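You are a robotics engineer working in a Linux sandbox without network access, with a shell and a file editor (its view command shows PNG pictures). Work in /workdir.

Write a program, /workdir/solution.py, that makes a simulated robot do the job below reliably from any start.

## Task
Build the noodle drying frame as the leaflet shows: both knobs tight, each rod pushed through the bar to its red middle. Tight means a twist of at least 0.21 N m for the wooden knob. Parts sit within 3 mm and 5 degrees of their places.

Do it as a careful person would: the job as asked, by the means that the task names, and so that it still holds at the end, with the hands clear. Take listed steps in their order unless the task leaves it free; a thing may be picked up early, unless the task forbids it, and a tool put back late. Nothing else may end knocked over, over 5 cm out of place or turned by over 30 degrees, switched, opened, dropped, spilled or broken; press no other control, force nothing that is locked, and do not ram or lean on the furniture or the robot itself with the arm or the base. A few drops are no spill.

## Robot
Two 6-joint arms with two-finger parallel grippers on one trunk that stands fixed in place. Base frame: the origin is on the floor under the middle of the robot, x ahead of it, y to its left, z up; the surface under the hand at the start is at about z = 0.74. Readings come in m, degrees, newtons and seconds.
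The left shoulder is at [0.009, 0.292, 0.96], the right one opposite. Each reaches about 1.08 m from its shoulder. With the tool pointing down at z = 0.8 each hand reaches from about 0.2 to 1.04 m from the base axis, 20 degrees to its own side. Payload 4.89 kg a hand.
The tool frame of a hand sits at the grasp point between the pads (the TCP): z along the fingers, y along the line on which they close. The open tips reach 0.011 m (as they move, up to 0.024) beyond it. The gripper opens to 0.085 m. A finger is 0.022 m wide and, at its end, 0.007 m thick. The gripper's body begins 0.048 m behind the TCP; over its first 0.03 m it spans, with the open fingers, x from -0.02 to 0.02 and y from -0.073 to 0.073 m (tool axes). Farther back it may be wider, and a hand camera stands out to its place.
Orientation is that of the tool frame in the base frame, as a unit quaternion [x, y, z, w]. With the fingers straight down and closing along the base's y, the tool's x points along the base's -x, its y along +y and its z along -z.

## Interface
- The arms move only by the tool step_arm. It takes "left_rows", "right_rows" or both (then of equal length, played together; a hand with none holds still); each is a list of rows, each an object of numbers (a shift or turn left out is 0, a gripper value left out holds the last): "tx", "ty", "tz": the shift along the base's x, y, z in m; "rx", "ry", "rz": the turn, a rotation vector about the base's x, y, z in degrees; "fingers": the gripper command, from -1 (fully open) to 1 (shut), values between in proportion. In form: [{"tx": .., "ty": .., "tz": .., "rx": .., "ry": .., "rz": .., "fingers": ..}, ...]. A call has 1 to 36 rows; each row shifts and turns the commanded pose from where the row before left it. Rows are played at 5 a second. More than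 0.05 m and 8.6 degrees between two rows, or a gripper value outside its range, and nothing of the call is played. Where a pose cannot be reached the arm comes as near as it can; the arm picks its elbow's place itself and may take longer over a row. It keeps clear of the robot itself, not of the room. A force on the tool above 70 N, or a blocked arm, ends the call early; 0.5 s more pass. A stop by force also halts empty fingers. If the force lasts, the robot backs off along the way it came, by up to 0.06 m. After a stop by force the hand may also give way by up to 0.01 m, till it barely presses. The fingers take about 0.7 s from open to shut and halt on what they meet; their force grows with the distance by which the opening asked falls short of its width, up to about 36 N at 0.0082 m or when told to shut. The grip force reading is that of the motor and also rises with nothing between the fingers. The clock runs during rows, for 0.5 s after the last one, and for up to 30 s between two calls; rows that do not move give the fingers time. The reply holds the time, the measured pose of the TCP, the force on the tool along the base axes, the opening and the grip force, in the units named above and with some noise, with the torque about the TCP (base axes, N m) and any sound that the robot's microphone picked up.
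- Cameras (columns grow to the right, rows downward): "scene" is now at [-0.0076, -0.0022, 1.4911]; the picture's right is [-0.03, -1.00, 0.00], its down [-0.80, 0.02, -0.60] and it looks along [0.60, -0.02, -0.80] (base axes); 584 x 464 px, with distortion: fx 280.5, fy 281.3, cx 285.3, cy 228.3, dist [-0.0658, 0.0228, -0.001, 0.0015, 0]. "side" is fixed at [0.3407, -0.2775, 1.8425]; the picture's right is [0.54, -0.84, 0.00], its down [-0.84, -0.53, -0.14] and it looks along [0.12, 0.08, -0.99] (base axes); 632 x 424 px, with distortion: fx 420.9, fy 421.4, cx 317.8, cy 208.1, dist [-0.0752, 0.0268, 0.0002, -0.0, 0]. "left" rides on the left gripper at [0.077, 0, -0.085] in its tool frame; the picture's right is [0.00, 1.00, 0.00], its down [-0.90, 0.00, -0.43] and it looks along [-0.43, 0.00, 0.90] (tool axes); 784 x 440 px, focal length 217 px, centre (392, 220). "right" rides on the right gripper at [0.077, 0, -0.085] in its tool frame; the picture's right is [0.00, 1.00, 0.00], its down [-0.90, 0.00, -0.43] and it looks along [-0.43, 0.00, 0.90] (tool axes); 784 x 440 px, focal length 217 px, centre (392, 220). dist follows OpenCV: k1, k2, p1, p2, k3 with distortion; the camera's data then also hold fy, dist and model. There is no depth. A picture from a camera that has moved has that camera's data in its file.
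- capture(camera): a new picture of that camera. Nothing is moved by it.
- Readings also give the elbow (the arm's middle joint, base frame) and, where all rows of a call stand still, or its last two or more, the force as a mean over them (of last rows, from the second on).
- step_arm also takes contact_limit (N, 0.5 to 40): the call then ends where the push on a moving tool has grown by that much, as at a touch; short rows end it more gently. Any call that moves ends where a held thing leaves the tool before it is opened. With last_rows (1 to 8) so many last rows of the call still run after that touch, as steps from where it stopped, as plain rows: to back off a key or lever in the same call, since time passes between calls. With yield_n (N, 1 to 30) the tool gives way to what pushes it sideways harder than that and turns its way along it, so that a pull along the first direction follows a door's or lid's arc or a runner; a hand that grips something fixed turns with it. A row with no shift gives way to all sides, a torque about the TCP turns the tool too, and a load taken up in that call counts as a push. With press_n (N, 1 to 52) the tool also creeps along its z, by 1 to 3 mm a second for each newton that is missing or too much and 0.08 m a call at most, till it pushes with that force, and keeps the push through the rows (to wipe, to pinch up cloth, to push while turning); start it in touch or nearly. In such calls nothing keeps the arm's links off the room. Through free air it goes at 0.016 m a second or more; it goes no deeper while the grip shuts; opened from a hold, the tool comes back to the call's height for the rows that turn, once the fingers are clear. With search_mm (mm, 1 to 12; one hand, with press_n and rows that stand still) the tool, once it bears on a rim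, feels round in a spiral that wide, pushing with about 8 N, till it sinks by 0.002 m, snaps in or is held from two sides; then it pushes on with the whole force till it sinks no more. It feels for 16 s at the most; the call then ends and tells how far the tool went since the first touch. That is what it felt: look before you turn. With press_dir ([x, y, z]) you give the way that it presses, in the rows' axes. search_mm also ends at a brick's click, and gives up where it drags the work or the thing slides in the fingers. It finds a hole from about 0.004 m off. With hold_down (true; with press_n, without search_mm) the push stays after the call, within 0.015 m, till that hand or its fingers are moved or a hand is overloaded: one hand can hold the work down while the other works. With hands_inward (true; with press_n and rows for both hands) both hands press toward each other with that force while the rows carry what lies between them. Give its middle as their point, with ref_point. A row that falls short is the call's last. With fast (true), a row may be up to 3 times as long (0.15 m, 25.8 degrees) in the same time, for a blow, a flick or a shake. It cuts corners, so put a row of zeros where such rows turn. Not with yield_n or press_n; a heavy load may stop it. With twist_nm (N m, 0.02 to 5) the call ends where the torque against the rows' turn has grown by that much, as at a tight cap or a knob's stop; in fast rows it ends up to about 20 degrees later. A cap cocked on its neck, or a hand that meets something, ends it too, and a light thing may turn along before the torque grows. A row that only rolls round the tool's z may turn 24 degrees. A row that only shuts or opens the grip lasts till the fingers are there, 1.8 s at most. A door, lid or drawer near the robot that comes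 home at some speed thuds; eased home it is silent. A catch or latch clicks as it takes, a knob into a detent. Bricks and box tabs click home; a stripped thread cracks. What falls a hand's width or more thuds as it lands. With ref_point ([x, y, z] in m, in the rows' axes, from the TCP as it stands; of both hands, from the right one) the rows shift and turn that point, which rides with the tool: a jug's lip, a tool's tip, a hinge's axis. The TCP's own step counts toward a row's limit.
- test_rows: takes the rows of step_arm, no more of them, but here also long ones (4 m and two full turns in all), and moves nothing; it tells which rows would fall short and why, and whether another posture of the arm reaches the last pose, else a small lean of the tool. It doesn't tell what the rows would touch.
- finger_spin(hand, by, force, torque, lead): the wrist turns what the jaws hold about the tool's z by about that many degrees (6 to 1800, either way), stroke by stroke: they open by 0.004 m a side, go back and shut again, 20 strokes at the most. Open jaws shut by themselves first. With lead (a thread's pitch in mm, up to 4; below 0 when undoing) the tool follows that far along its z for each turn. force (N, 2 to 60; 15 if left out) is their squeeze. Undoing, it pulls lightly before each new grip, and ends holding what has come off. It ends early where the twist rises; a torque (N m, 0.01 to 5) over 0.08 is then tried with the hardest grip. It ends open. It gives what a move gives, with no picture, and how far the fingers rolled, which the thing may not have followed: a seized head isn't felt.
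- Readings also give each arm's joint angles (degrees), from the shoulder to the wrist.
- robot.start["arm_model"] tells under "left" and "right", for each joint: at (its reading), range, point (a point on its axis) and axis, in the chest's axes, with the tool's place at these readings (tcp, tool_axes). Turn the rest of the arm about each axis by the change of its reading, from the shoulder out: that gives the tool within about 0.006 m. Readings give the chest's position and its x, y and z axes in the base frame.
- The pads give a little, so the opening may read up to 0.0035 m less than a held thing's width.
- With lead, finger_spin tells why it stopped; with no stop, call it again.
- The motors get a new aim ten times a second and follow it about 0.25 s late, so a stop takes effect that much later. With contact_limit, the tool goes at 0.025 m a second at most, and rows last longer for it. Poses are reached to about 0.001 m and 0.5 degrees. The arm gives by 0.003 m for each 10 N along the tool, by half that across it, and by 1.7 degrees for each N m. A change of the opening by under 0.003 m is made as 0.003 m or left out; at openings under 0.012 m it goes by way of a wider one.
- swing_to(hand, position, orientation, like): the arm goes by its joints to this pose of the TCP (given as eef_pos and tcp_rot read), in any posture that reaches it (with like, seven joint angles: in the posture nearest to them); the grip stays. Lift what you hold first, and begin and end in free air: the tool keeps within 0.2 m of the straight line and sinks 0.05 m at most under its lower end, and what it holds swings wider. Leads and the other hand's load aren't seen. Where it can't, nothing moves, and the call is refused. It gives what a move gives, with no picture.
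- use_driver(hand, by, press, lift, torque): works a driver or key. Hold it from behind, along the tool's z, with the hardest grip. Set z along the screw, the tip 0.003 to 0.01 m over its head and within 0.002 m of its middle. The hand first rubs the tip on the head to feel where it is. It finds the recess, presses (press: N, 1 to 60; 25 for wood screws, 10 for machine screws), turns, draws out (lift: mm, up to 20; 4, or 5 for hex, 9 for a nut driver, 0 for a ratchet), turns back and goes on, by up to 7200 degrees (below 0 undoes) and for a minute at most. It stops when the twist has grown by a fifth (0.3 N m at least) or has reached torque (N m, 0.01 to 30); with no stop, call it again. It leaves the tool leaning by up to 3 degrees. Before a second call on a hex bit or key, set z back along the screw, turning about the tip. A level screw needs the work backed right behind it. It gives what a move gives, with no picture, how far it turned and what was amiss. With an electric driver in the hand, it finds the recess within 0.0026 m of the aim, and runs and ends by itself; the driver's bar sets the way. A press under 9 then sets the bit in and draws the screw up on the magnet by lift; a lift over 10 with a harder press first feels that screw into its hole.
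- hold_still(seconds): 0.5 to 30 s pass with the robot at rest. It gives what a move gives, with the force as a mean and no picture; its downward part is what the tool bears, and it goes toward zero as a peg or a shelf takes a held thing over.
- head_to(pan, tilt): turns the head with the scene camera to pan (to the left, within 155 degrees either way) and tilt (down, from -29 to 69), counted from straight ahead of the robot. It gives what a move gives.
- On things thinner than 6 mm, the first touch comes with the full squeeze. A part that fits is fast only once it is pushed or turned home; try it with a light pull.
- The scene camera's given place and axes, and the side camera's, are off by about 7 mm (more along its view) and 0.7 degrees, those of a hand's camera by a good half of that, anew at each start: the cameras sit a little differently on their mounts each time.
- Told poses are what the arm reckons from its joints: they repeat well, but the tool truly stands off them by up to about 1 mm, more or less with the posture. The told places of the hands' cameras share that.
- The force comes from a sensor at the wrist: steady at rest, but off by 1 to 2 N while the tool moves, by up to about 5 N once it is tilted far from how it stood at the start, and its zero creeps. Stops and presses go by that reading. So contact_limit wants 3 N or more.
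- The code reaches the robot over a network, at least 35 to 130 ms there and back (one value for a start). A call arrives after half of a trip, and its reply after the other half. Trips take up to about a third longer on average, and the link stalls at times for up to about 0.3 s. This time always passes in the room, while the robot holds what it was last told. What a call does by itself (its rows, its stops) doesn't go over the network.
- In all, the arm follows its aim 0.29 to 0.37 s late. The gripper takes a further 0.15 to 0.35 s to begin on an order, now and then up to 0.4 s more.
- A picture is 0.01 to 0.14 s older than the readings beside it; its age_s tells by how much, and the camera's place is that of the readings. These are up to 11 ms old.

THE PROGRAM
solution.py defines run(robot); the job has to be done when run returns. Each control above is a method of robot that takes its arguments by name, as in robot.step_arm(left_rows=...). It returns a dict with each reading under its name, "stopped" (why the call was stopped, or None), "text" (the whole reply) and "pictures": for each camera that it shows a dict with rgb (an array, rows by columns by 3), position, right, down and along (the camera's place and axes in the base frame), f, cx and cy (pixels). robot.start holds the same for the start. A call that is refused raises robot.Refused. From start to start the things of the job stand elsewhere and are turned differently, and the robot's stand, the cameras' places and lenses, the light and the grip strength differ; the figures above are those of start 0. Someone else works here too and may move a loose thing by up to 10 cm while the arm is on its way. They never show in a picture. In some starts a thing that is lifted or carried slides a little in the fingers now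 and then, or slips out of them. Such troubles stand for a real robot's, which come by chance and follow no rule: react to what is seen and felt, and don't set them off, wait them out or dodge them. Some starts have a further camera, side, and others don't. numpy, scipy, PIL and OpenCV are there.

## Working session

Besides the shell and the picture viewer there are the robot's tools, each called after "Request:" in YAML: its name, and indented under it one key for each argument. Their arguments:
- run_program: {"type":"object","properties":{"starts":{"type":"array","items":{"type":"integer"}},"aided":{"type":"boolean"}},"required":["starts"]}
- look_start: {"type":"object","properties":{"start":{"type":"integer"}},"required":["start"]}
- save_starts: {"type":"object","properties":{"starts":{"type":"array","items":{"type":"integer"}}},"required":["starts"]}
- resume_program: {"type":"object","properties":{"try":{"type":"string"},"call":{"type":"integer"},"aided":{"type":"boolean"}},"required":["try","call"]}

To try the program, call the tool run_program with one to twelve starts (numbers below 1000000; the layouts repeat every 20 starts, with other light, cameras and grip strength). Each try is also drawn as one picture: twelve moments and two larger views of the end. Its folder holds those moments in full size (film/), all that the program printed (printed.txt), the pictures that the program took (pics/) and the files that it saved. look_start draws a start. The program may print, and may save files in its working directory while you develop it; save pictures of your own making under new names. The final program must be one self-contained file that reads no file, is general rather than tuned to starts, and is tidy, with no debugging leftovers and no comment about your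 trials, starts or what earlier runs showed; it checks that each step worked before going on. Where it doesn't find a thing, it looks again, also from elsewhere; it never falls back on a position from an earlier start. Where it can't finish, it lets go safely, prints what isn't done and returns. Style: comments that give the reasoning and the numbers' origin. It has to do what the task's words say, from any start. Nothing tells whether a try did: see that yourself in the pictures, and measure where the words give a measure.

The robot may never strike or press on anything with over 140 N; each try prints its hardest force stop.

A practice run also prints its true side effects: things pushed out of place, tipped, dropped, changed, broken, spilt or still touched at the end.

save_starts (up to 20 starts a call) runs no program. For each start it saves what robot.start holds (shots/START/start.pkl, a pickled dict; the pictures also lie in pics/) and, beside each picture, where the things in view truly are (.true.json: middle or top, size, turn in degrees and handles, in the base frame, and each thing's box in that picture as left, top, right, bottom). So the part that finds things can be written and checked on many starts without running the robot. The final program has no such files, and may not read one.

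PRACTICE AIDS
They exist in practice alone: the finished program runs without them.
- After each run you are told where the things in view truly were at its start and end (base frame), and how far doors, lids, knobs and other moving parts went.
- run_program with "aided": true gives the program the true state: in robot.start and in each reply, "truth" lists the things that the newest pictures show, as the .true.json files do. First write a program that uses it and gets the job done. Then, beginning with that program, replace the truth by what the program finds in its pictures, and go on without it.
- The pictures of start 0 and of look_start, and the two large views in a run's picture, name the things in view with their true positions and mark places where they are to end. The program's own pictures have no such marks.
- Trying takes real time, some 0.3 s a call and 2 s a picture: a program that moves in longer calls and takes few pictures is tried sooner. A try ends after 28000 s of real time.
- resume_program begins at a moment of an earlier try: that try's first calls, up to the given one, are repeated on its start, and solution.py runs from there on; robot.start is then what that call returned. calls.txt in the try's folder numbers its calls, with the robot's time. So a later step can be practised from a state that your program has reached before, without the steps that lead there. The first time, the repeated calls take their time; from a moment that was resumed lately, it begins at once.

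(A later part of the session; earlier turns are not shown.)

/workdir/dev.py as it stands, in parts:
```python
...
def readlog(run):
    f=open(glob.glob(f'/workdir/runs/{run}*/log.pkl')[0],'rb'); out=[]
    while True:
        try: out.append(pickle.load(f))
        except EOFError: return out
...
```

```bash
cd /workdir && cat src/f_plan.py src/g_job.py
```

```text
# ----------------------------------------------------------------- places, and how to get there

ROUND = ('knob', 'rod')
# The turns that leave a part looking the same, but for a round part's spin.
FLIPS = {'post': [pose(), turn(Z, 180)], 'bar': [pose()] + [turn(axis, 180) for axis in (X, Y, Z)],
         'knob': [pose()], 'rod': [pose(), turn(Y, 180)]}
# Where along its length a part may be gripped.
GRIP_AT = {'post': (0, 0.03, -0.03, 0.06), 'bar': (0, 0.02, -0.02, 0.05, -0.05), 'knob': (0.005, 0),
           'rod': (0.05, -0.05, 0.09, -0.09, 0.06, -0.06, 0)}
THREAD = 0.006      # a knob rests this high on its stud, and has 1 mm a turn to go
SET_BACK = 0.025    # a part first stops this far short of its way in, as it may have slid
HOVER = 0.055       # the fingers first stop this far over a part
RELEASE = 0.012     # the jaws open by this much to let go
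TIGHT_GAP = 0.002   # least gap for the fingers when they go in to grip or to place


def levelled(T):
    """A round part's pose, spun so that its y is level."""
    return pose(T[:3, 3], aim(T[:3, 2], np.cross(Z, T[:3, 2]) + 1e-6 * Y))


def grasps(part):
    """Tool poses in a part's frame that close flat on it, with their widths and costs."""
    spin, tilt, along, depth = np.array(list(itertools.product(
        range(0, 360, 15 if part.kind in ROUND else 90), range(0, 360, 10),
        GRIP_AT[part.kind], (0.008, 0.005, 0.002)))).T
    axes = turn(Z, spin) @ turn(Y, tilt)
    up = (part.pose @ axes)[:, 2]
    # From above, within about 60 degrees, and with the jaws nearly level.
    keep = (up[:, 2] < -0.45) & (np.abs(up[:, 1]) < 0.55)
    axes, along, depth, up = axes[keep], along[keep], depth[keep], up[keep]
    widths = np.ptp(axes[:, :3, 1] @ part.shape.corners.T, axis=1)
    holds = pose(along[:, None] * Z) @ axes @ pose((depth - tip_reach(widths))[:, None] * Z)
    return holds, widths, (0.008 - depth) / 0.004 + 8 * np.abs(up[:, 1]) + 1 + up[:, 2]


class Site:
    """A place in the frame, and the straight way into it."""
    # The way begins about 7 mm clear of the frame.
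    LENGTH = {'post': 0.025, 'bar': 0.041, 'knob': 0.014, 'rod': ROD_HALF + BAR_HALF + 0.008}
    # The fingers' lean from straight down, away from the robot. Leaning, the hand's camera
    # looks along the part at its hole. A rod is held behind the place where it meets the bar.
    LEAN = {'post': 50, 'bar': 0, 'knob': 0, 'rod': 30}
    GRIP = {'post': 0 * X, 'bar': 0 * X, 'knob': 0.005 * Z, 'rod': -0.05 * X}

    def __init__(self, kind, y, bench, *supports):
        self.kind, self.y, self.bench, self.supports = kind, y, bench, supports
        self.length = self.LENGTH[kind]
        self.hands = ('right',) if kind == 'rod' else HANDS     # the left steadies the frame
        self.checked, self.tries = False, 0

    def __str__(self):
        return self.kind + (f' at {self.y * 1000:+.0f} mm' if self.y else '')

    @property
    def part(self):
        return next((part for part in self.bench.parts if part.site is self), None)

    @property
    def done(self):
        return self.checked and self.part is not None

    def stands(self):
        """The pose of what stands here; if nothing does, of what should."""
        return self.pose() if self.part is None else self.nearest_flip(self.part.pose)

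    def pose(self):
        """Where the part belongs, going by the parts that carry it."""
        base = self.bench.base.pose
        if self.kind == 'post':
            return base @ pose([0, self.y, POST_OVER_BASE])
        if self.kind == 'rod':
            return self.supports[0].stands() @ pose(-self.y * Z) @ turn(Y, 90)
        pins = [(site.stands() @ pose((BAR_OVER_BASE - POST_OVER_BASE) * Z))[:3, 3]
                for site in self.supports]
        if self.kind == 'knob':
            return pose(pins[0] + KNOB_OVER_BAR * base[:3, 2], base[:3, :3])
        right, left = pins
        level = unit(np.cross(left - right, base[:3, 2]))
        return pose((left + right) / 2, aim(np.cross(level, base[:3, 2]), base[:3, 2]))

    def way(self):
        return self.pose()[:3, 2] if self.kind == 'rod' else -self.bench.base.pose[:3, 2]

    def flip_for(self, T):
        """The flip that brings the place's pose nearest to a part's pose T."""
        flips = np.array(FLIPS[self.kind])
        likeness = dot((self.pose() @ flips)[:, :3, :3].swapaxes(1, 2), T[:3, :3].T)
        return flips[(likeness[:, 2] if self.kind in ROUND else likeness.sum(1)).argmax()]

    def nearest_flip(self, T):
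        return T @ inv(self.flip_for(T))

    def nearest(self, T, back=0.0):
        """Of the poses that are as good as the place's own, the nearest to T, set back."""
        S = shifted(self.pose() @ self.flip_for(T), -back * self.way())
        return pose(S[:3, 3], aim(S[:3, 2], T[:3, 1])) if self.kind in ROUND else S

    def misfit(self, T):
        """How far a part at T has still to go, how far it is aside, and by how much turned."""
        S, way = self.nearest(T), self.way()
        short = (S[:3, 3] - T[:3, 3]) @ way
        reach = SHAPES[self.kind].corners[:, 2].max() * np.array([Z, -Z])
        aside = carry(S, reach) - carry(T, reach) - short * way
        return short, norm(aside).max(), norm(change(T, S)[3:])

    def targets(self, part):
        poses = self.pose() @ np.array(FLIPS[self.kind])
        if self.kind in ROUND:
            spins = turn(Z, np.arange(0, 360, 30 if self.kind == 'knob' else 15))
            poses = (np.array([levelled(T) for T in poses])[:, None] @ spins).reshape(-1, 4, 4)
        if part.site is self or (part.hand and self.misfit(part.pose)[1] < 0.01):
            poses = self.nearest(part.pose)[None]
        return poses, np.zeros(len(poses))

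    def cost(self, tools, q):
        """How ill each tool pose suits the work at this place."""
        lean = angle(tools[..., :3, 2], turn(Y, -self.LEAN[self.kind])[:3, :3] @ -Z)
        pads = tools[..., :3, 3] + 0.015 * tools[..., :3, 2]
        cost = lean / 10 + norm(pads - self.pose()[:3, 3] - self.GRIP[self.kind]) / 0.015
        if self.kind == 'knob':     # the wrist has to turn about its axis, and is wound back
            return np.where(lean < 20, cost + np.abs(q[..., 5] + 140) / 60, np.inf)
        return cost + 3 * (tools[..., 2, 0] > 0.1)      # the camera is better on the lower side


class Spot:
    """Any free place on the board, to put a part down and take it anew."""
    kind, length, hands = 'spot', 0.012, HANDS

    def __init__(self, bench):
        self.bench = bench

    def way(self):
        return -Z

    def targets(self, part):
        bench, ground = self.bench, self.bench.ground(part)
        # A knob on its head gets upright by way of its side: a hand cannot turn it in one go.
        rests, costs = ([pose(), turn(Y, 70)], [0, 20]) if part.kind == 'knob' else \
            (LYING[0] @ turn(Z, [0, 90, 180, 270]), [0] * 4)
        x, y, yaw, rest = np.array(list(itertools.product(
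            np.arange(-0.12, 0.13, 0.04), np.arange(-0.36, 0.37, 0.04), range(0, 360, 90),
            range(len(rests))))).T
        rest = rest.astype(int)
        poses = bench.board.pose @ pose(np.column_stack([x, y, 0 * x])) @ turn(Z, yaw) \
            @ np.array(rests)[rest]
        poses = shifted(poses, (bench.table_z + BOARD_THICK
                                - carry(poses, part.shape.corners)[..., 2].min(1))[:, None] * Z)
        points = carry(poses, part.shape.points[::1 + len(part.shape.points) // 40])
        around = points[:, :, None] + box(0.02, 0.02, (0,))
        free = np.abs(ground.height(around) - bench.table_z - BOARD_THICK).max((1, 2)) < 0.003
        costs = np.array(costs)[rest] + norm(poses[:, :2, 3] - part.pose[:2, 3]) / 0.15
        # A few of each kind are enough, the near ones first.
        best = [k for kind in set(zip(rest, yaw)) for k in sorted(
            np.flatnonzero(free & (rest == kind[0]) & (yaw == kind[1])), key=costs.item)[:12:2]]
        return poses[best], costs[best]

    def cost(self, tools, q):
        lean = angle(tools[..., :3, 2], -Z)
        return np.where(lean < 70, lean / 30, np.inf)


Plan = namedtuple('Plan', 'hand hold width opening target')


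def choose(rig, part, site):
    """The best clear way to grip a part, unless a hand has it, and to bring it to a place."""
    if part.hand:
        hands, holds, widths, hold_costs = ([part.hand], inv(part.in_hand)[None],
                                            [rig.width(part.hand)], 0)
    else:
        if part.kind in ROUND:
            part.pose = levelled(part.pose)
        hands, (holds, widths, hold_costs) = site.hands, grasps(part)
    targets, target_costs = site.targets(part)
    if not len(targets) or not len(holds):
        return None
    tools, costs = targets[:, None] @ holds, []
    for hand in hands:
        arm = rig.arms[hand]
        (now, _), (first, spare0), (then, spare1) = map(arm.solve, (rig.tcp(hand),
                                                                    part.pose @ holds, tools))
        spare = np.minimum(spare0, spare1)
        cost = (target_costs[:, None] + hold_costs + site.cost(tools, then)
                + np.maximum(20 - spare, 0) / 5 + (norm(first - now) + norm(then - first)) / 200)
        costs.append(np.where(spare > 4, cost, np.inf))
    costs = np.array(costs)
    solids = {hand: rig.obstacles(hand, ignore=[part]) for hand in hands}

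    def clear(hand, poses, width, also=()):
        return rig.clearance(hand, poses, solids[hand] + list(also), width).min() > TIGHT_GAP

    @functools.cache
    def opening(hand, k):
        """The widest opening with which the fingers can go down round the part."""
        down = shifted(part.pose @ holds[k], np.array([0, 0.012, 0.03, HOVER])[:, None] * Z)
        if part.hand or clear(hand, down[:1], widths[k]):
            return next((widths[k] + more for more in (0.024, 0.013, 0.007)
                         if part.hand or clear(hand, down, widths[k] + more, part.solids())), None)
        return None

    way_in = -np.linspace(0, site.length + SET_BACK, 6)[:, None] * site.way()
    order = np.argsort(costs, axis=None)[:np.isfinite(costs).sum()]
    gripping = (option for option in zip(*np.unravel_index(order, costs.shape))
                if opening(hands[option[0]], option[2]))
    for h, t, k in itertools.islice(gripping, 300):
        hand, tool = hands[h], tools[t, k]
        if clear(hand, shifted(tool, way_in), widths[k]) and \
                clear(hand, tool @ pose([0 * Z, -0.02 * Z, -0.05 * Z]), widths[k] + RELEASE):
            return Plan(hand, holds[k], widths[k], opening(hand, k), targets[t])
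    return None

# ---------------------------------------------------------------------------------- the job

TORQUE = 0.3        # N m; the task's 0.21, with room for the sensor's error of about 0.05
PLACED = 0.002, 3   # what counts as in place: inside the task's 3 mm and 5 degrees
TRIES = 10          # for each place


class Job(Bench):
    """The leaflet's steps, each checked before the next."""

    def __init__(self, robot):
        super().__init__(robot)
        posts = [Site('post', y, self) for y in (-POST_Y, POST_Y)]
        self.bar = Site('bar', 0, self, *posts)
        self.sites = (posts + [self.bar] + [Site('knob', post.y, self, post) for post in posts]
                      + [Site('rod', y, self, self.bar) for y in ROD_YS])
        self.steadying = False

    def held(self):
        return self.load('left') or self.load('right')

    def build(self):
        self.survey()
        upset = False
        while True:
            site = next((site for site in self.sites if not site.done), self.sites[-1])
            site.tries += 1
            if site.tries > TRIES:
                raise Trouble(f'too many tries at the {site}')
            try:
                if upset:
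                    self.take_stock(site)
                upset = False
                if not site.done:
                    self.work_on(site)
                elif self.inspect():
                    return
            except Trouble as trouble:
                print(f'{site}: {trouble}')
                upset = True

    def work_on(self, site):
        if site.kind == 'knob' and site.part:
            return self.tighten(site)
        part = self.held() or self.fetch(site)
        if not part:
            return None
        hand = part.hand
        self.present(part, site)
        if site.kind == 'rod':
            self.push_rod(part, site)
        else:
            self.push_down(part, site)
        if site.kind == 'knob':
            self.start_thread(part, site)
            return self.tighten(site)
        self.let_go(part, site)
        self.back_off(hand)
        self.verify(HANDS, site)
        if not self.steadying:
            self.park(OTHER[hand])
        return None

    def verify(self, hands, *sites):
        self.look(hands, *[site.part for site in sites if site.part])
        for site in sites:
            if site.part:
                short, aside, turned = site.misfit(site.part.pose)
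                site.checked = (site.part.match > 0.5 and abs(short) < PLACED[0]
                                and aside < 2 * PLACED[0] and turned < PLACED[1])
        if not all(site.done for site in sites):
            raise Trouble('not in place: ' + ', '.join(str(s) for s in sites if not s.done))

    def inspect(self):
        """With both hands off the frame, look at all of it once more."""
        self.stop_steadying()
        middle = self.bar.pose()[:3, 3]
        hands = [hand for hand in HANDS
                 if self.watch(hand, middle - 0.02 * Z, [-0.1, 0.22, 0.14] * SIDE[hand])]
        self.verify(hands, *self.sites)
        return True

    def take_stock(self, site):
        """After a step has failed, get the hands free of the frame."""
        part = self.held()
        if part:
            self.withdraw(part, site)
            if part.kind != site.kind or site.tries % 2:
                self.put_down(part)
        self.stop_steadying()
        for hand in HANDS:
            if not self.load(hand):
                self.park(hand)

    # ------------------------------------------------------------------------------ picking up

    def fetch(self, site):
        """Pick up a part for a place. If it has to be turned on the board first, do only that."""
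        for part in self.candidates(site):
            if part.kind == 'knob' and not self.examine(part, close=True):
                raise Trouble('the knob is not where it was')
            plan = choose(self, part, site)
            if plan and site.kind == 'rod' and not self.steadying:
                self.steady()
                plan = choose(self, part, site)
            if plan:
                return self.pick(part, plan)
            if part.kind == 'knob':
                break
        self.stop_steadying()
        for part in self.candidates(site):
            plan = choose(self, part, Spot(self))
            if plan:
                return self.put_down(self.pick(part, plan))
        raise Trouble(f'no {site.kind} can be gripped')

    def candidates(self, site):
        """The parts that could go to a place, the nearest first; lost ones are looked for."""
        if site.part:
            return [site.part]
        for part in self.lying():
            if part.pose is None and part.last is not None:
                self.stop_steadying()
                if not self.examine(part, close=False):
                    part.last = None
        parts = [part for part in self.lying() if part.kind == site.kind]
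        if all(part.pose is None for part in parts):
            self.stop_steadying()
            if not self.hunt(parts[0]):
                raise Trouble(f'no {site.kind} is to be seen')
        return sorted((part for part in parts if part.pose is not None),
                      key=lambda part: norm(part.pose[:3, 3] - site.pose()[:3, 3]))

    def pick(self, part, plan):
        hand, was = plan.hand, part.pose
        if not self.steadying:
            self.park(OTHER[hand])
        self.travel(hand, shifted(was @ plan.hold, HOVER * Z))
        # It may have been moved meanwhile, and from here it shows best.
        if self.width(hand) < 0.06:
            self.jaws(hand, 0.06)
        self.look([hand], part)
        if part.pose is None or part.match < 0.55:
            part.lose()
            raise Trouble(f'the {part.kind} is not where it was')
        if part.kind in ROUND:
            part.pose = pose(part.pose[:3, 3], aim(part.pose[:3, 2], was[:3, 1]))
        tool = part.pose @ plan.hold
        if self.clearance(hand, tool[None], self.obstacles(hand, [part]), plan.opening)[0] < 0.0005:
            raise Trouble(f'no room for the fingers at the {part.kind}')
        self.jaws(hand, plan.opening)
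        self.glide(hand, shifted(tool, 0.035 * Z))
        touched = self.feel(hand, tool)
        if norm(self.tcp(hand)[:3, 3] - tool[:3, 3]) < 0.004:
            if touched:
                self.glide(hand, shifted(self.tcp(hand), 0.002 * Z))
            self.jaws(hand, 0)
        if abs(self.width(hand) - plan.width + 0.0005) > 0.0025:
            self.jaws(hand, plan.opening)
            self.glide(hand, shifted(tool, HOVER * Z))
            part.lose()
            raise Trouble(f'the fingers have missed the {part.kind}')
        part.in_hand = inv(self.tcp(hand)) @ part.pose
        part.gripped = inv(plan.hold)
        part.hand, site, part.site = hand, part.site, None
        if site is None:
            self.glide(hand, shifted(self.tcp(hand), HOVER * Z))
            self.look([hand], part)
        return part

    # ---------------------------------------------------------------------------- letting go

    def let_go(self, part, site=None):
        hand = part.hand
        part.hand, part.anchor, part.site = None, None, site
        if site:
            site.checked = False
        self.jaws(hand, self.width(hand) + RELEASE)

    def back_off(self, hand):
        self.glide(hand, self.tcp(hand) @ pose(-0.05 * Z), speed=0.4)

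    def put_down(self, part):
        hand, spot = part.hand, Spot(self)
        plan = choose(self, part, spot)
        if not plan:
            raise Trouble(f'nowhere to put the {part.kind} down')
        self.travel(hand, shifted(plan.target @ plan.hold, (spot.length + SET_BACK) * Z))
        self.look([hand], part)
        tool = plan.target @ inv(part.in_hand)
        self.feel(hand, shifted(tool, spot.length * Z))
        self.feel(hand, shifted(tool, -0.008 * Z), limit=3)
        self.let_go(part)
        self.back_off(hand)
        self.look([hand], part)

    # -------------------------------------------------------------------------------- fitting

    def tool_for(self, part, site, back):
        """The tool pose that puts a held part on its way in, `back` short of its place."""
        return site.nearest(part.pose, back) @ inv(part.in_hand)

    def engaged(self, part, site):
        short, aside, _ = site.misfit(part.pose)
        return short < site.length - 0.004 and aside < 0.01

    def withdraw(self, part, site):
        if part.kind == site.kind and self.engaged(part, site):
            short = site.misfit(part.pose)[0]
            self.feel(part.hand, shifted(self.tcp(part.hand), (short - site.length) * site.way()),
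                      limit=12)

    def present(self, part, site):
        """Hold a part at the beginning of its way in, with the other camera looking on."""
        hand = part.hand
        if site.kind == 'rod' and not self.steadying:
            self.steady()
        self.withdraw(part, site)
        plan = choose(self, part, site)
        if not plan:
            raise Trouble(f'the {part.kind} cannot be fitted as it is held')
        tool = plan.target @ plan.hold
        self.travel(hand, shifted(tool, -(site.length + SET_BACK) * site.way()))
        if site.kind != 'rod':
            # The pads fix the part across the jaws; what is unsure shows best along that line.
            mouth = site.pose()[:3, 3] - {'post': 0.09, 'bar': 0, 'knob': 0.008}[site.kind] * Z
            wishes = [(0.24 if site.kind == 'bar' else 0.15) * unit(side * tool[:3, 1] + 0.35 * Z
                                                                    + skew * np.cross(tool[:3, 1], Z))
                      for side in (1, -1) for skew in (0.5, -0.5)]
            later = [solid for T in (tool, tool @ pose(-0.05 * Z))
                     for solid in self.arms[hand].guard(T, plan.width + RELEASE)]
            self.watch(OTHER[hand], mouth, wishes, also=later)
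        self.line_up(part, site)

    def line_up(self, part, site):
        for k in range(6):
            self.look(HANDS, part)
            if part.match < 0.5:
                raise Trouble(f'the {part.kind} does not show clearly in the fingers')
            short, aside, _ = site.misfit(part.pose)
            # The arm itself lands within about half a millimetre.
            if aside < 0.0007 + 0.0002 * k and abs(short - site.length) < 0.003:
                return
            self.feel(part.hand, self.tool_for(part, site, site.length))
        raise Trouble(f'the {part.kind} does not line up')

    def push_down(self, part, site):
        """Lower a part until it bears, and see that it has gone all the way."""
        rest = THREAD if site.kind == 'knob' else 0
        for _ in range(3):
            self.feel(part.hand, self.tool_for(part, site, rest - 0.005), limit=6)
            self.look(HANDS, part)
            short, aside, _ = site.misfit(part.pose)
            if abs(short - rest) < 0.0015 and aside < 0.003:
                return
            self.withdraw(part, site)
            self.line_up(part, site)
        raise Trouble(f'the {part.kind} does not go home')

    # ---------------------------------------------------------------------------------- knobs

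    def start_thread(self, knob, site):
        """Give a knob its first turn in one grip, about its own axis and under a light push."""
        hand = knob.hand
        self.park(OTHER[hand])
        start, axis = self.tcp(hand), pose(knob.pose[:3, 3])
        turns = np.arange(7.5, 160 - self.arms[hand].solve(start)[0][5], 7.5)
        # 1.2 mm of the arm's give is about 4 N.
        poses = shifted(axis @ turn(-Z, turns) @ inv(axis) @ start,
                        -(0.0012 + 0.001 * turns[:, None] / 360) * Z)
        clear = self.clearance(hand, poses, self.obstacles(hand), self.width(hand)) > 0
        self.play(hand, poses[np.cumprod(clear) > 0], twist_nm=TORQUE)
        self.let_go(knob, site)
        return hand

    def tighten(self, site):
        knob = site.part
        hand = min(HANDS, key=lambda h: norm(self.tcp(h)[:3, 3] - knob.pose[:3, 3]))
        self.park(OTHER[hand])
        seat, height = site.pose()[:3, 3], max(site.misfit(knob.pose)[0], 0)

        def over_stud(height):
            # The fingertips reach just under the knob's head.
            return pose(seat + (0.014 + height) * Z, aim(-Z, self.tcp(hand)[:3, 1]))

        if norm(self.tcp(hand)[:3, 3] - over_stud(height)[:3, 3]) > 0.02:
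            self.travel(hand, over_stud(height + HOVER))
            self.jaws(hand, 0.05)
        # Six turns draw it home; the rest is for strokes that slip.
        for _ in range(7):
            self.feel(hand, over_stud(height))
            reply = self.call('finger_spin', hand=hand, by=720, force=20, torque=TORQUE, lead=1.0)
            if 'twist' in (reply['stopped'] or ''):
                break
            height = max(height - reply.get('fingers rolled', 0) / 360 * 0.001, 0)
        else:
            self.back_off(hand)
            self.look([hand], knob)
            raise Trouble('the knob does not get tight')
        knob.pose = site.nearest(knob.pose)
        self.jaws(hand, 0.06)
        self.glide(hand, shifted(self.tcp(hand), 0.035 * Z))
        self.verify([hand], site)

    # ----------------------------------------------------------------------------------- rods

    def steady(self):
        """Hold the bar's end with the left hand, whose camera then looks across the rods' holes.

        The posts only stand in their mortises, so a rod that rubs would tip the frame.
        """
        def grip(lean):
            bar = self.bar.stands()
            z = -np.cos(np.radians(lean)) * Z + np.sin(np.radians(lean)) * bar[:3, 2]
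            return pose(carry(bar, np.array([-0.158 * Z]))[0] - 0.014 * z, aim(z, -bar[:3, 0]))

        for lean in (55, 65, 45):
            way_in = grip(lean) @ pose([0 * Z, -0.02 * Z, -0.045 * Z])
            if self.clearance('left', way_in, self.obstacles('left', ['right']),
                              0.05).min() > TIGHT_GAP:
                break
        else:
            raise Trouble('the frame cannot be steadied')
        if not self.load('right'):
            self.park('right')
        self.jaws('left', 0.05)
        self.travel('left', way_in[-1])
        self.look(['left'])
        self.steadying = True
        if self.feel('left', grip(lean)):
            raise Trouble('the fingers have met the frame')
        self.jaws('left', 0.022)
        if abs(self.width('left') - 2 * BAR_HALF) > 0.003:
            raise Trouble('the fingers have missed the bar')

    def stop_steadying(self):
        if self.steadying:
            self.jaws('left', 0.05)
            self.steadying = False
            self.back_off('left')

    def push_rod(self, rod, site):
        """Push a rod through in stages, giving way to whatever presses it sideways."""
        hand, way = rod.hand, site.way()
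        free = self.force(hand)
        goal = self.tool_for(rod, site, 0)
        for _ in range(14):
            short = (goal[:3, 3] - self.tcp(hand)[:3, 3]) @ way
            if short < 0.0008:
                break
            step = min(short, 0.02 if short > site.length - 0.035 else 0.045)
            if self.feel(hand, shifted(goal, (step - short) * way), limit=4):
                self.glide(hand, shifted(self.tcp(hand), -0.002 * way))
            push = self.force(hand)[:3] - free[:3]
            push -= (push @ way) * way
            if norm(push) > 0.8:
                goal = shifted(goal, push / 5000)       # the arm gives by about 1 mm for 5 N
        else:
            raise Trouble('the rod sticks')
        for _ in range(4):
            self.look(HANDS, rod)
            short = site.misfit(rod.pose)[0]
            if abs(short) < 0.001:
                return
            self.feel(hand, shifted(self.tcp(hand), short * way))
        raise Trouble('the rod does not come to its middle')

    # ------------------------------------------------------------------------------- the end

    def leave(self):
        """Put down what is held and take both hands away, as far as that can be done."""
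        def free_hand():
            part = self.held()
            if part:
                self.withdraw(part, next(site for site in self.sites if not site.done))
                self.put_down(part)

        for step in (free_hand, self.stop_steadying, lambda: self.park('right'),
                     lambda: self.park('left')):
            try:
                if self.base.pose is not None:
                    step()
            except Trouble as trouble:
                print(f'on leaving: {trouble}')


def run(robot):
    job = Job(robot)
    try:
        job.build()
    except Trouble as trouble:
        print(f'giving up: {trouble}')
    job.leave()
    undone = [str(site) for site in job.sites if not site.done]
    print('not done: ' + ', '.join(undone) if undone else 'the frame is built')
```

```bash
cd /workdir && cat build.py dev.py mock.py tools.py tmp/dev_survey.py tmp/t11.py; ls runs runs/* | head -120
```

```text
import sys,glob
s=''.join(open(f).read() for f in sorted(glob.glob('/workdir/src/*.py')))
for extra in sys.argv[1:]: s+='\n\n'+open(extra).read()
open('/workdir/solution.py','w').write(s); print(len(s.splitlines()),'lines')
import sys,time; sys.path.insert(0,'/workdir')
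import glob
for f in sorted(glob.glob('/workdir/src/*.py')): exec(compile(open(f).read(),f,'exec'))
from tools import *
np.set_printoptions(precision=4,suppress=True,linewidth=170)
NAMES={'frame post':'post','holed bar':'bar','drying rod':'rod','wooden knob':'knob','frame base':'base','noodle frame board':'board','noodle drying frame leaflet':'leaflet'}
def tcp(d,h): return pose(d[h+'_eef_pos'],Rotation.from_quat(d[h+'_tcp_rot']).as_matrix())
def mkview(p,d,A,mounts):
    cam=min(HANDS,key=lambda h:norm(p['position']-np.array(d[h+'_eef_pos'])))
    if 'dist' in p: cam='scene'
    return View(p,cam,mounts[cam],[s for h in HANDS for s in A[h].solids(tcp(d,h),d[h+'_gripper_width'])])
def draw(view,things,k=2,crop=None,robot=False,dots=True):
    im=np.clip(view.rgb,0,255).astype(np.uint8)
    if robot:
        m=view.silhouette(view.robot); im[cv2.morphologyEx(m,cv2.MORPH_GRADIENT,np.ones((2,2),np.uint8))>0]=(0,255,255)
    im=cv2.resize(im,None,fx=k,fy=k,interpolation=cv2.INTER_CUBIC)
    S=solids_of(things)
    for t in things:
        if t.pose is None: continue
        i,px,n,o=view.predict(t,S)
        if not len(i): continue
        off,cl=view.match(px,n,1.5); ok=cl*(abs(off-view.halo*o)<.9)>.5
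        for u,g in zip((px+.5)*k-.5,ok): cv2.circle(im,tuple(np.rint(u*16).astype(int)),8 if k<4 else 16,(0,255,0) if g else (255,0,255),-1,cv2.LINE_8,4)
    if crop is not None:
        c,w,h=crop
        if len(c)==3: c=view.pixels(carry(inv(view.eye),np.array([c])))[0]
        im=cv2.getRectSubPix(im,(w,h),tuple(map(float,np.rint((np.array(c)+.5)*k))))
    return im
def err(t,T):
    c=[x for x in T if NAMES[x['name']]==t.kind]
    if not c or t.pose is None: return None
    x=min(c,key=lambda x:norm(np.array(x['centre'])-t.pose[:3,3]))
    return (t.pose[:3,3]-x['centre'])*1e3, x['tilt'], angle(t.pose[:3,2],Z)
def true_things(T):
    out=[]
    for x in T:
        k=NAMES[x['name']]; c=np.array(x['centre'])
        if k in('base','leaflet'): R=turn(Z,x['yaw']+90)
        elif k=='board': R=pose(); c=c*[1,1,0]+[0,0,.747]
        elif k=='bar': R=turn(Z,x['yaw']+90)@turn(X,90)
        elif k=='knob': R=turn(Z,x['yaw'])@turn(X,x['tilt'])
        else: R=turn(Z,x['yaw']+90)@turn(Y,x['tilt'])
        out.append(Thing(k,pose(c)@R))
    return out

class Still:
    def __init__(s,start): s.start=start
    def capture(s,camera): return dict(s.start,pictures={camera:s.start['pictures'][camera]})
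    def head_to(s,**k): return s.start
class Done(Exception): pass
def readlog(run):
    f=open(glob.glob(f'/workdir/runs/{run}*/log.pkl')[0],'rb'); out=[]
    while True:
        try: out.append(pickle.load(f))
        except EOFError: return out
def logviews(L,b):
    V=[]
    for name,k,r in L[1:]:
        b.state.update(r)
        if name=='capture':
            c=k['camera']; V.append(View(r['pictures'][c],c,b.mounts[c],[s for h in HANDS for s in b.body(h)]))
    return V
def fake_base(b,T):
    b.base.pose=[t for t in true_things(T) if t.kind=='base'][0].pose
# kinematic mock with perfect vision, for the planner
exec(open('/workdir/dev.py').read())
class Fake:
    Refused=RuntimeError
    def __init__(s,st): s.start=st; s.st={k:v for k,v in st.items() if k!='pictures'}; s.t=0; s.n=0; s.A={h:Arm(st,h) for h in HANDS}; s.job=None; s.trace=[]
    def step_arm(s,left_rows=None,right_rows=None,**k):
        h='left' if left_rows else 'right'; rows=left_rows or right_rows; assert len(rows)<=36; T=tcp(s.st,h); s.n+=1
        q0=s.A[h].solve(T)[0]
        for r in rows:
            d=np.array([r.get(a,0.) for a in('tx','ty','tz','rx','ry','rz')]); assert norm(d[:3])<=.05 and norm(d[3:])<=8.6
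            T=changed(T,d); q,sp=s.A[h].solve(T); s.t+=max(.2,norm(d[:3])/.025*('contact_limit' in k))
            if sp<0 or abs(q-q0).max()>30: print('   !! joint',h,q.round(),sp,q0.round())
            q0=q
            if 'fingers' in r:
                w=(1-r['fingers'])/2*JAW; s.t+=1
                if r['fingers']==1: w=s.job.expect
                elif abs(w-.022)<1e-6 and s.job.steadying: w=.03
                s.st[h+'_gripper_width']=w
        s.t+=.6; s.st[h+'_eef_pos']=T[:3,3].tolist(); s.st[h+'_tcp_rot']=Rotation.from_matrix(T[:3,:3]).as_quat().tolist()
        s.trace.append((h,T)); return dict(s.st,stopped=None,text='')
    def hold_still(s,seconds): s.t+=seconds; s.n+=1; return dict(s.st,stopped=None,text='')
    def finger_spin(s,hand,**k): s.t+=170; s.n+=3; return dict(s.st,stopped='the twist',text='')
class Mock(Job):
    def find_base(s):
        T=true_things(s.T); s.truth=T; s.base.pose=[t for t in T if t.kind=='base'][0].pose
    def picture(s,c): s.pics+=1
    def calibrate(s,*a):
        T=list(s.truth)
        for t in s.things:
            u=next((u for u in T if u.kind==t.kind),None)
            if u: t.pose=u.pose; T.remove(u)
        s.furnish()
    def seek(s,t,*a): return True
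    def look(s,hands,*focus):
        s.pics+=len(hands)
        for t in focus:
            t.match=1
            if t.hand and s.pushing: 
                site=s.pushing; sh=site.misfit(t.pose)[0]; rest=THREAD*(site.kind=='knob')
                if sh<rest: s.glide(t.hand,s.tool_for(t,site,rest))
            if not t.hand and not t.site: t.pose=s.ground(t).settle(t.shape,t.pose[None])[0] if t.pose[2,3]<.762 and t in s.put else t.pose
        return []
    def push_down(s,p,site): s.pushing=site; super().push_down(p,site); s.pushing=None
    def put_down(s,p): s.put.append(p); super().put_down(p); s.note('down %s %s tilt %.0f'%(p.kind,p.pose[:3,3].round(3),angle(p.pose[:3,2],Z)))
    def pick(s,part,plan):
        s.expect=plan.width; t=part.pose@plan.hold; u=plan.target@plan.hold
        s.note(f'{part.kind} {plan.hand} w{plan.width*1e3:.0f}+{(plan.opening-plan.width)*1e3:.0f} hold {(plan.hold[:3,3]*1e3).round()} pick z{t[:3,2].round(2)} x{t[:3,0].round(1)} place z{u[:3,2].round(2)} x{u[:3,0].round(1)} q{s.arms[plan.hand].solve(u)[0].round()}')
        return super().pick(part,plan)
    def watch(s,hand,target,wishes,**k):
        ok=super().watch(hand,target,wishes,**k); e=(s.tcp(hand)@CAMERA)[:3,3]-target; d=norm(e-np.atleast_2d(wishes)).min()
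        if not ok or d>.06 or ('also' in k and s.verbose): print('   watch',hand,ok,e.round(2),'off %.2f'%d)
        return ok
    def note(s,t):
        if s.verbose: print('  ',t)
def mock(k,verbose=False):
    f=Fake(load(k)); j=Mock(f); f.job=j; j.T=truth(k); j.pics=0; j.pushing=None; j.put=[]; j.verbose=verbose; t0=time.time()
    try: j.build()
    except Trouble as e: print('giving up',e)
    j.leave(); print(k,'done',sum(s.done for s in j.sites),'sim %.0f calls %d pics %d cpu %.0f'%(f.t,f.n,j.pics,time.time()-t0),flush=True); return j
if __name__=='__main__':
    for k in sys.argv[1:]: mock(int(k),len(sys.argv)<4)
import pickle, json, numpy as np, cv2
from PIL import Image
def load(s): return pickle.load(open(f'/workdir/shots/{s}/start.pkl','rb'))
def truth(s):
    import glob
    out={}
    for f in sorted(glob.glob(f'/workdir/shots/{s}/pics/*.true.json')):
        for t in json.load(open(f))['things']:
            out[(t['name'],tuple(t['centre']))]=t
    return list(out.values())
import glob
def snaps(run):
    return [pickle.load(open(f,'rb')) for f in sorted(glob.glob(f'/workdir/runs/{run}*/snap_*.pkl'))]
def sheet(ims,cols=2,scale=1.0,path='/workdir/tmp/a.png'):
    h=max(i.shape[0] for i in ims); w=max(i.shape[1] for i in ims)
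    ims=[np.pad(i,((0,h-i.shape[0]),(0,w-i.shape[1]),(0,0))) for i in ims]
    while len(ims)%cols: ims.append(np.zeros_like(ims[0]))
    m=np.vstack([np.hstack(ims[i:i+cols]) for i in range(0,len(ims),cols)])
    if scale!=1: m=cv2.resize(m,None,fx=scale,fy=scale,interpolation=cv2.INTER_AREA if scale<1 else cv2.INTER_CUBIC)
    Image.fromarray(m).save(path)
import pickle, time
class Recorder:
    def __init__(s,robot):
        s.robot=robot; s.start=robot.start; s.Refused=robot.Refused; s.n=0
        s.f=open('log.pkl','wb'); pickle.dump(('start',{},robot.start),s.f)
    def __getattr__(s,name):
        def f(**k):
            r=getattr(s.robot,name)(**k); s.n+=1; pickle.dump((name,k,r),s.f); s.f.flush(); return r
        return f
def run(robot):
    t0=time.time(); b=Bench(Recorder(robot)); b.calibrate=lambda *a:None
    b.survey(); print(time.time()-t0, time.time(), t0)
exec(open('/workdir/dev.py').read())
import cProfile
ims=[]
for s in (17,6,19):
    L=readlog(f'008_start{s}'); b=Bench(Still(L[0][2])); b.find_base(); b.furnish(); V=logviews(L,b); T=truth(s)
    t0=time.time(); b.calibrate(V[1:-1],V[-1]); print(s,'time',time.time()-t0)
    for m in b.mounts.values(): print(change(pose(),m.pose)*[1e3,1e3,1e3,1,1,1])
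    for t in b.things:
        e=err(t,T); print('  ',t.kind,'%.2f %d %d'%(t.match,t.shown,t.mark),e and (e[0].round(1),e[1],round(float(e[2]),1)))
    if s==17: ims=[draw(v,b.things,1) for v in V[1:]]
sheet(ims,2)
runs:
002_start0
003_start0
004_start0
005_start0
006_start7
007_start0
008_start12
008_start17
008_start19
008_start6

runs/002_start0:
calls.txt
film
film.png
pics
printed.txt
snap_00_.pkl
snap_01_.pkl
snap_02_.pkl
snap_03_.pkl
snap_04_.pkl
snap_05_.pkl
snap_06_.pkl
snap_07_.pkl
snap_08_.pkl
snap_09_.pkl
snap_10_.pkl
snap_11_.pkl
snap_12_.pkl
solution.py

runs/003_start0:
calls.txt
film
film.png
pics
printed.txt
snap_00_.pkl
snap_01_.pkl
snap_02_.pkl
snap_03_.pkl
snap_04_.pkl
snap_05_.pkl
snap_06_.pkl
snap_07_.pkl
snap_08_.pkl
snap_09_.pkl
snap_10_.pkl
snap_11_.pkl
snap_12_.pkl
snap_13_.pkl
snap_14_.pkl
snap_15_.pkl
solution.py

runs/004_start0:
calls.txt
film
film.png
pics
printed.txt
snap_00_.pkl
snap_01_.pkl
snap_02_.pkl
snap_03_.pkl
snap_04_.pkl
snap_05_.pkl
snap_06_.pkl
snap_07_.pkl
snap_08_.pkl
snap_09_.pkl
snap_10_.pkl
snap_11_.pkl
snap_12_.pkl
snap_13_.pkl
snap_14_.pkl
snap_15_.pkl
snap_16_.pkl
snap_17_.pkl
snap_18_.pkl
snap_19_.pkl
snap_20_.pkl
snap_21_.pkl
snap_22_.pkl
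snap_23_.pkl
snap_24_.pkl
snap_25_.pkl
solution.py

runs/005_start0:
calls.txt
film
film.png
pics
printed.txt
snap_00_.pkl
snap_01_.pkl
snap_02_.pkl
snap_03_.pkl
snap_04_.pkl
snap_05_.pkl
snap_06_.pkl
snap_07_.pkl
snap_08_.pkl
snap_09_.pkl
snap_10_.pkl
snap_11_.pkl
snap_12_.pkl
snap_13_.pkl
snap_14_.pkl
snap_15_.pkl
snap_16_.pkl
snap_17_.pkl
snap_18_.pkl
snap_19_.pkl
snap_20_.pkl
snap_21_.pkl
snap_22_.pkl
```

View /workdir/start0/pics/000_scene.png

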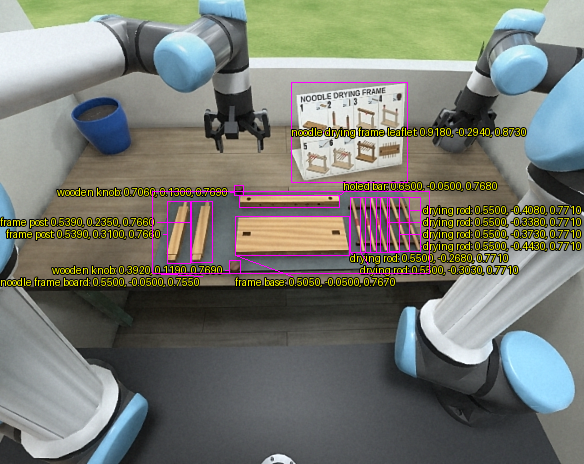

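```bash
cd /workdir && df -h . | tail -1 && du -sh runs && cat > tmp/q.py <<'E'
exec(open('/workdir/dev.py').read())
L=readlog('008_start17')
for name,k,r in L[:8]:
    print(name,[a for a in k],list(r.get('pictures',{})), r.get('stopped'), [x for x in r if x not in L[0][2]], len(r.get('truth',[])))
print(L[3][2]['text'][:1500]); print(L[0][2].keys())
for name,k,r in L:
    if r.get('truth'): print(name, r['truth'] if isinstance(r['truth'],list) else r['truth']); break
E
python3 tmp/q.py; cat runs/008_start17/calls.txt | head -20; ls runs/008_start17/pics | head
```

```text
/dev/vda        252G  1.8G   80G   3% /
291M	runs
start [] ['scene', 'right', 'left', 'side'] None [] 14
capture ['camera'] ['scene'] None ['taken'] 14
step_arm ['left_rows'] [] None ["left joints allow a turn about the tool's z of"] 14
step_arm ['right_rows'] [] None ["right joints allow a turn about the tool's z of"] 14
step_arm ['right_rows'] [] None ["right joints allow a turn about the tool's z of"] 13
capture ['camera'] ['right'] None ['taken'] 13
step_arm ['right_rows'] [] None ["right joints allow a turn about the tool's z of"] 14
capture ['camera'] ['right'] None ['taken'] 14
t: 4.1
left_eef_pos: [0.5317, 0.179, 1.1]
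left_tcp_rot: [0.001, 1.0, 0.0, 0.001]
left_contact_force: [0.3, -0.4, 0.2]
left_wrist_torque: [0.06, 0.04, -0.02]
left_gripper_width: 0.0852
left_grip_force: 0.1
left_joint angles: [12.4, 3.1, 0.0, 93.2, 96.3, 90.0, 12.4]
left_elbow: [0.081, 0.408, 1.384]
right_eef_pos: [0.6079, -0.2117, 1.0999]
right_tcp_rot: [0.001, 1.0, 0.0, 0.0]
right_contact_force: [0.4, -0.2, -0.1]
right_wrist_torque: [0.02, 0.04, -0.01]
right_gripper_width: 0.0852
right_grip_force: 0.1
right_joint angles: [7.6, 10.9, 0.0, 84.4, 95.2, 90.0, 7.7]
right_elbow: [0.138, -0.4019, 1.3769]
right joints allow a turn about the tool's z of: [160.0, -180.0]
chest position: [-0.0001, -0.0, 0.9599]
chest axes: [[1.0, 0.0, 0.0], [0.0, 1.0, 0.0], [0.0, 0.0, 1.0]]
head pan, tilt: [4.6, 50.3]
dict_keys(['stopped', 'text', 't', 'left_eef_pos', 'left_tcp_rot', 'left_contact_force', 'left_wrist_torque', 'left_gripper_width', 'left_grip_force', 'left_joint angles', 'left_elbow', 'right_eef_pos', 'right_tcp_rot', 'right_contact_force', 'right_wrist_torque', 'right_gripper_width', 'right_grip_force', 'right_joint angles', 'right_elbow', 'chest position', 'chest axes', 'head pan, tilt', 'truth', 'pictures', 'arm_model'])
start [{'name': 'frame post', 'centre': [0.539, 0.41, 0.766], 'size': [0.032, 0.024, 0.242], 'yaw': -90.0, 'tilt': 90, 'foot_top_z': [0.754, 0.778]}, {'name': 'frame post', 'centre': [0.539, 0.335, 0.766], 'size': [0.032, 0.024, 0.242], 'yaw': -90.0, 'tilt': 90, 'foot_top_z': [0.754, 0.778]}, {'name': 'holed bar', 'centre': [0.666, 0.033, 0.768], 'size': [0.34, 0.03, 0.028], 'yaw': 88.0, 'tilt': 0, 'foot_top_z': [0.754, 0.782]}, {'name': 'drying rod', 'centre': [0.55, -0.168, 0.771], 'size': [0.01, 0.01, 0.22], 'yaw': -90.0, 'tilt': 90, 'foot_top_z': [0.766, 0.776]}, {'name': 'drying rod', 'centre': [0.55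, -0.203, 0.771], 'size': [0.01, 0.01, 0.22], 'yaw': -90.0, 'tilt': 90, 'foot_top_z': [0.766, 0.776]}, {'name': 'drying rod', 'centre': [0.55, -0.238, 0.771], 'size': [0.01, 0.01, 0.22], 'yaw': -90.0, 'tilt': 90, 'foot_top_z': [0.766, 0.776]}, {'name': 'drying rod', 'centre': [0.55, -0.273, 0.771], 'size': [0.01, 0.01, 0.22], 'yaw': -90.0, 'tilt': 90, 'foot_top_z': [0.766, 0.776]}, {'name': 'drying rod', 'centre': [0.55, -0.308, 0.771], 'size': [0.01, 0.01, 0.22], 'yaw': -90.0, 'tilt': 90, 'foot_top_z': [0.766, 0.776]}, {'name': 'drying rod', 'centre': [0.55, -0.343, 0.771], 'size': [0.01, 0.01, 0.22], 'yaw': -90.0, 'tilt': 90, 'foot_top_z': [0.766, 0.776]}, {'name': 'wooden knob', 'centre': [0.8, 0.099, 0.755], 'size': [0.032, 0.032, 0.031], 'yaw': -83.0, 'tilt': 70, 'foot_top_z': [0.73, 0.781]}, {'name': 'wooden knob', 'centre': [0.646, 0.27, 0.769], 'size': [0.032, 0.032, 0.031], 'yaw': 16.0, 'tilt': 0, 'foot_top_z': [0.754, 0.785]}, {'name': 'frame base', 'centre': [0.505, 0.05, 0.767], 'size': [0.34, 0.13, 0.026], 'yaw': -90.0, 'tilt': 0, 'foot_top_z': [0.754, 0.78]}, {'name': 'noodle drying frame leaflet', 'centre': [0.857, -0.192, 0.873], 'size': [0.42, 0.193, 0.265], 'yaw': -86.0, 'tilt': 0, 'foot_top_z': [0.74, 1.005]}, {'name': 'noodle frame board', 'centre': [0.55, 0.05, 0.755], 'size': [0.84, 0.32, 0.03], 'yaw': -90.0, 'tilt': 0, 'foot_top_z': [0.74, 0.77]}]
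1 0.1 s capture
2 2.4 s step_arm
3 4.1 s step_arm
4 6.7 s step_arm
5 6.8 s capture
6 13.7 s step_arm
7 13.8 s capture
8 20.4 s step_arm
9 20.5 s capture
10 24.5 s step_arm
11 26.9 s step_arm
12 27.0 s capture
13 31.6 s step_arm
14 31.7 s capture
15 38.3 s step_arm
16 38.4 s capture
17 42.4 s step_arm
18 42.5 s capture
000_left.json
000_left.png
000_right.json
000_right.png
000_scene.json
000_scene.png
000_side.json
000_side.png
001_scene.json
001_scene.png
```

```bash
cd /workdir && (timeout 500 python3 mock.py 0 1 2 3 4 5 6 7 8 9 > tmp/m1.txt 2>&1 & timeout 500 python3 mock.py 10 11 12 13 14 15 16 17 18 19 > tmp/m2.txt 2>&1; wait); cat tmp/m1.txt tmp/m2.txt
```

```text
   watch left True [0.12 0.15 0.06] off 0.07
   watch right True [ 0.14 -0.11  0.05] off 0.08
   watch right True [-0.08 -0.2   0.04] off 0.07
   watch right True [ 0.   -0.2   0.06] off 0.06
   watch left True [-0.21  0.19  0.02] off 0.17
   watch right True [-0.13 -0.07  0.15] off 0.16
0 done 11 sim 927 calls 250 pics 124 cpu 13
   watch right True [-0.09 -0.18  0.04] off 0.06
post at +140 mm: no clear way for the right arm
   watch right True [-0.12 -0.17  0.05] off 0.07
   watch right True [ 0.15 -0.13  0.04] off 0.06
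   watch left True [-0.05  0.07  0.21] off 0.17
   watch right True [-0.15 -0.25  0.02] off 0.14
1 done 11 sim 926 calls 248 pics 124 cpu 12
   watch left True [0.1  0.18 0.06] off 0.06
   watch right True [ 0.13 -0.12  0.06] off 0.07
   watch left False [-0.18  0.48  0.42] off 0.60
   watch right True [ 0.12 -0.16  0.07] off 0.07
   watch right True [-0.02 -0.21  0.04] off 0.07
   watch left True [-0.15  0.27  0.02] off 0.14
   watch right True [-0.12 -0.08  0.19] off 0.15
2 done 11 sim 931 calls 250 pics 124 cpu 11
   watch right True [ 0.13 -0.12  0.06] off 0.07
   watch right True [-0.08 -0.2   0.08] off 0.08
   watch left True [-0.1   0.11  0.25] off 0.16
   watch right True [-0.12 -0.2   0.02] off 0.12
3 done 11 sim 918 calls 247 pics 124 cpu 9
   watch right True [ 0.11 -0.19  0.11] off 0.10
   watch left True [-0.09  0.1   0.3 ] off 0.19
   watch right True [-0.18 -0.21  0.02] off 0.15
4 done 11 sim 927 calls 249 pics 124 cpu 11
   watch right True [-0.11 -0.17  0.03] off 0.07
   watch right True [-0.09 -0.19  0.04] off 0.06
knob at +140 mm: no knob can be gripped
knob at +140 mm: no knob can be gripped
knob at +140 mm: no knob can be gripped
knob at +140 mm: no knob can be gripped
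knob at +140 mm: no knob can be gripped
knob at +140 mm: no knob can be gripped
knob at +140 mm: no knob can be gripped
knob at +140 mm: no knob can be gripped
knob at +140 mm: no knob can be gripped
knob at +140 mm: no knob can be gripped
giving up too many tries at the knob at +140 mm
5 done 4 sim 533 calls 112 pics 70 cpu 16
giving up too many tries at the post at -140 mm
6 done 0 sim 274 calls 132 pics 49 cpu 16
   watch right True [-0.09 -0.2   0.04] off 0.07
   watch right True [-0.01 -0.21  0.04] off 0.07
   watch left True [-0.09  0.33  0.02] off 0.16
   watch right True [-0.16 -0.24  0.02] off 0.13
7 done 11 sim 994 calls 277 pics 136 cpu 12
   watch right True [ 0.14 -0.15  0.04] off 0.08
giving up too many tries at the knob at -140 mm
8 done 3 sim 495 calls 198 pics 99 cpu 20
   watch right True [-0.04 -0.01  0.16] off 0.10
   watch left True [0.13 0.15 0.01] off 0.07
   watch right True [ 0.01 -0.21  0.09] off 0.08
   watch left True [-0.06  0.1   0.25] off 0.16
   watch right True [-0.2  -0.08  0.19] off 0.18
9 done 11 sim 917 calls 248 pics 124 cpu 11
   watch right True [ 0.13 -0.15  0.07] off 0.07
   watch right True [-0.07 -0.19  0.02] off 0.07
   watch right True [-0.   -0.2   0.03] off 0.07
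   watch left True [-0.14  0.09  0.26] off 0.18
   watch right True [-0.09 -0.34  0.02] off 0.17
10 done 11 sim 919 calls 249 pics 124 cpu 10
   watch right True [-0.08 -0.19  0.06] off 0.07
   watch right True [-0.   -0.2   0.03] off 0.06
   watch left True [-0.09  0.32  0.01] off 0.17
   watch right True [-0.18 -0.09  0.2 ] off 0.16
11 done 11 sim 991 calls 276 pics 136 cpu 11
   watch right True [-0.09 -0.22  0.05] off 0.09
   watch right True [ 0.07 -0.19  0.04] off 0.07
   watch left True [-0.08  0.1   0.24] off 0.16
   watch right True [-0.21 -0.17  0.02] off 0.17
12 done 11 sim 955 calls 253 pics 124 cpu 11
   watch left True [0.03 0.22 0.07] off 0.10
   watch right True [-0.12 -0.18  0.03] off 0.08
   watch right True [-0.1  -0.18  0.05] off 0.06
   watch right True [-0.05 -0.21  0.02] off 0.08
   watch left True [-0.1   0.1   0.23] off 0.15
   watch right True [-0.14 -0.32  0.03] off 0.15
13 done 11 sim 927 calls 249 pics 124 cpu 10
   watch right True [-0.07 -0.19  0.03] off 0.07
   watch right True [ 0.   -0.21  0.07] off 0.07
   watch left True [-0.05  0.11  0.25] off 0.16
   watch right True [-0.2  -0.13  0.29] off 0.20
14 done 11 sim 917 calls 247 pics 124 cpu 9
   watch right True [ 0.16 -0.13  0.06] off 0.10
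   watch right True [-0.11 -0.19  0.09] off 0.08
   watch right True [ 0.16 -0.15  0.02] off 0.08
   watch left True [-0.1   0.09  0.2 ] off 0.14
   watch right True [-0.14 -0.12  0.27] off 0.17
15 done 11 sim 919 calls 249 pics 124 cpu 9
   watch right True [ 0.09 -0.18  0.14] off 0.11
   watch right True [-0.07 -0.21  0.04] off 0.08
   watch right True [ 0.13 -0.19  0.02] off 0.10
rod at +100 mm: no clear way for the left arm
rod at +100 mm: no clear way for the left arm
rod at +100 mm: no clear way for the left arm
rod at +100 mm: no clear way for the left arm
rod at +100 mm: no clear way for the left arm
rod at +100 mm: no clear way for the left arm
rod at +100 mm: no clear way for the left arm
rod at +100 mm: no clear way for the left arm
rod at +100 mm: no clear way for the left arm
rod at +100 mm: no clear way for the left arm
giving up too many tries at the rod at +100 mm
on leaving: no clear way for the left arm
16 done 5 sim 628 calls 104 pics 61 cpu 12
   watch right True [ 0.15 -0.16  0.03] off 0.09
   watch left True [-0.07  0.    0.16] off 0.08
   watch right True [ 0.06 -0.2   0.05] off 0.07
rod at +100 mm: no clear way for the right arm
   watch left True [-0.12  0.09  0.21] off 0.15
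   watch right True [-0.13 -0.1   0.25] off 0.17
17 done 11 sim 978 calls 268 pics 131 cpu 14
   watch right True [-0.1  -0.2   0.03] off 0.08
   watch right True [ 0.09 -0.17  0.01] off 0.07
   watch right True [-0.  -0.2  0.1] off 0.08
   watch left True [-0.08  0.3   0.03] off 0.14
   watch right True [-0.13 -0.09  0.25] off 0.17
18 done 11 sim 922 calls 249 pics 124 cpu 10
   watch right True [ 0.17 -0.15  0.05] off 0.11
bar: no bar can be gripped
bar: no bar can be gripped
bar: no bar can be gripped
bar: no bar can be gripped
bar: no bar can be gripped
bar: no bar can be gripped
bar: no bar can be gripped
bar: no bar can be gripped
bar: no bar can be gripped
bar: no bar can be gripped
giving up too many tries at the bar
19 done 2 sim 137 calls 42 pics 29 cpu 13
```

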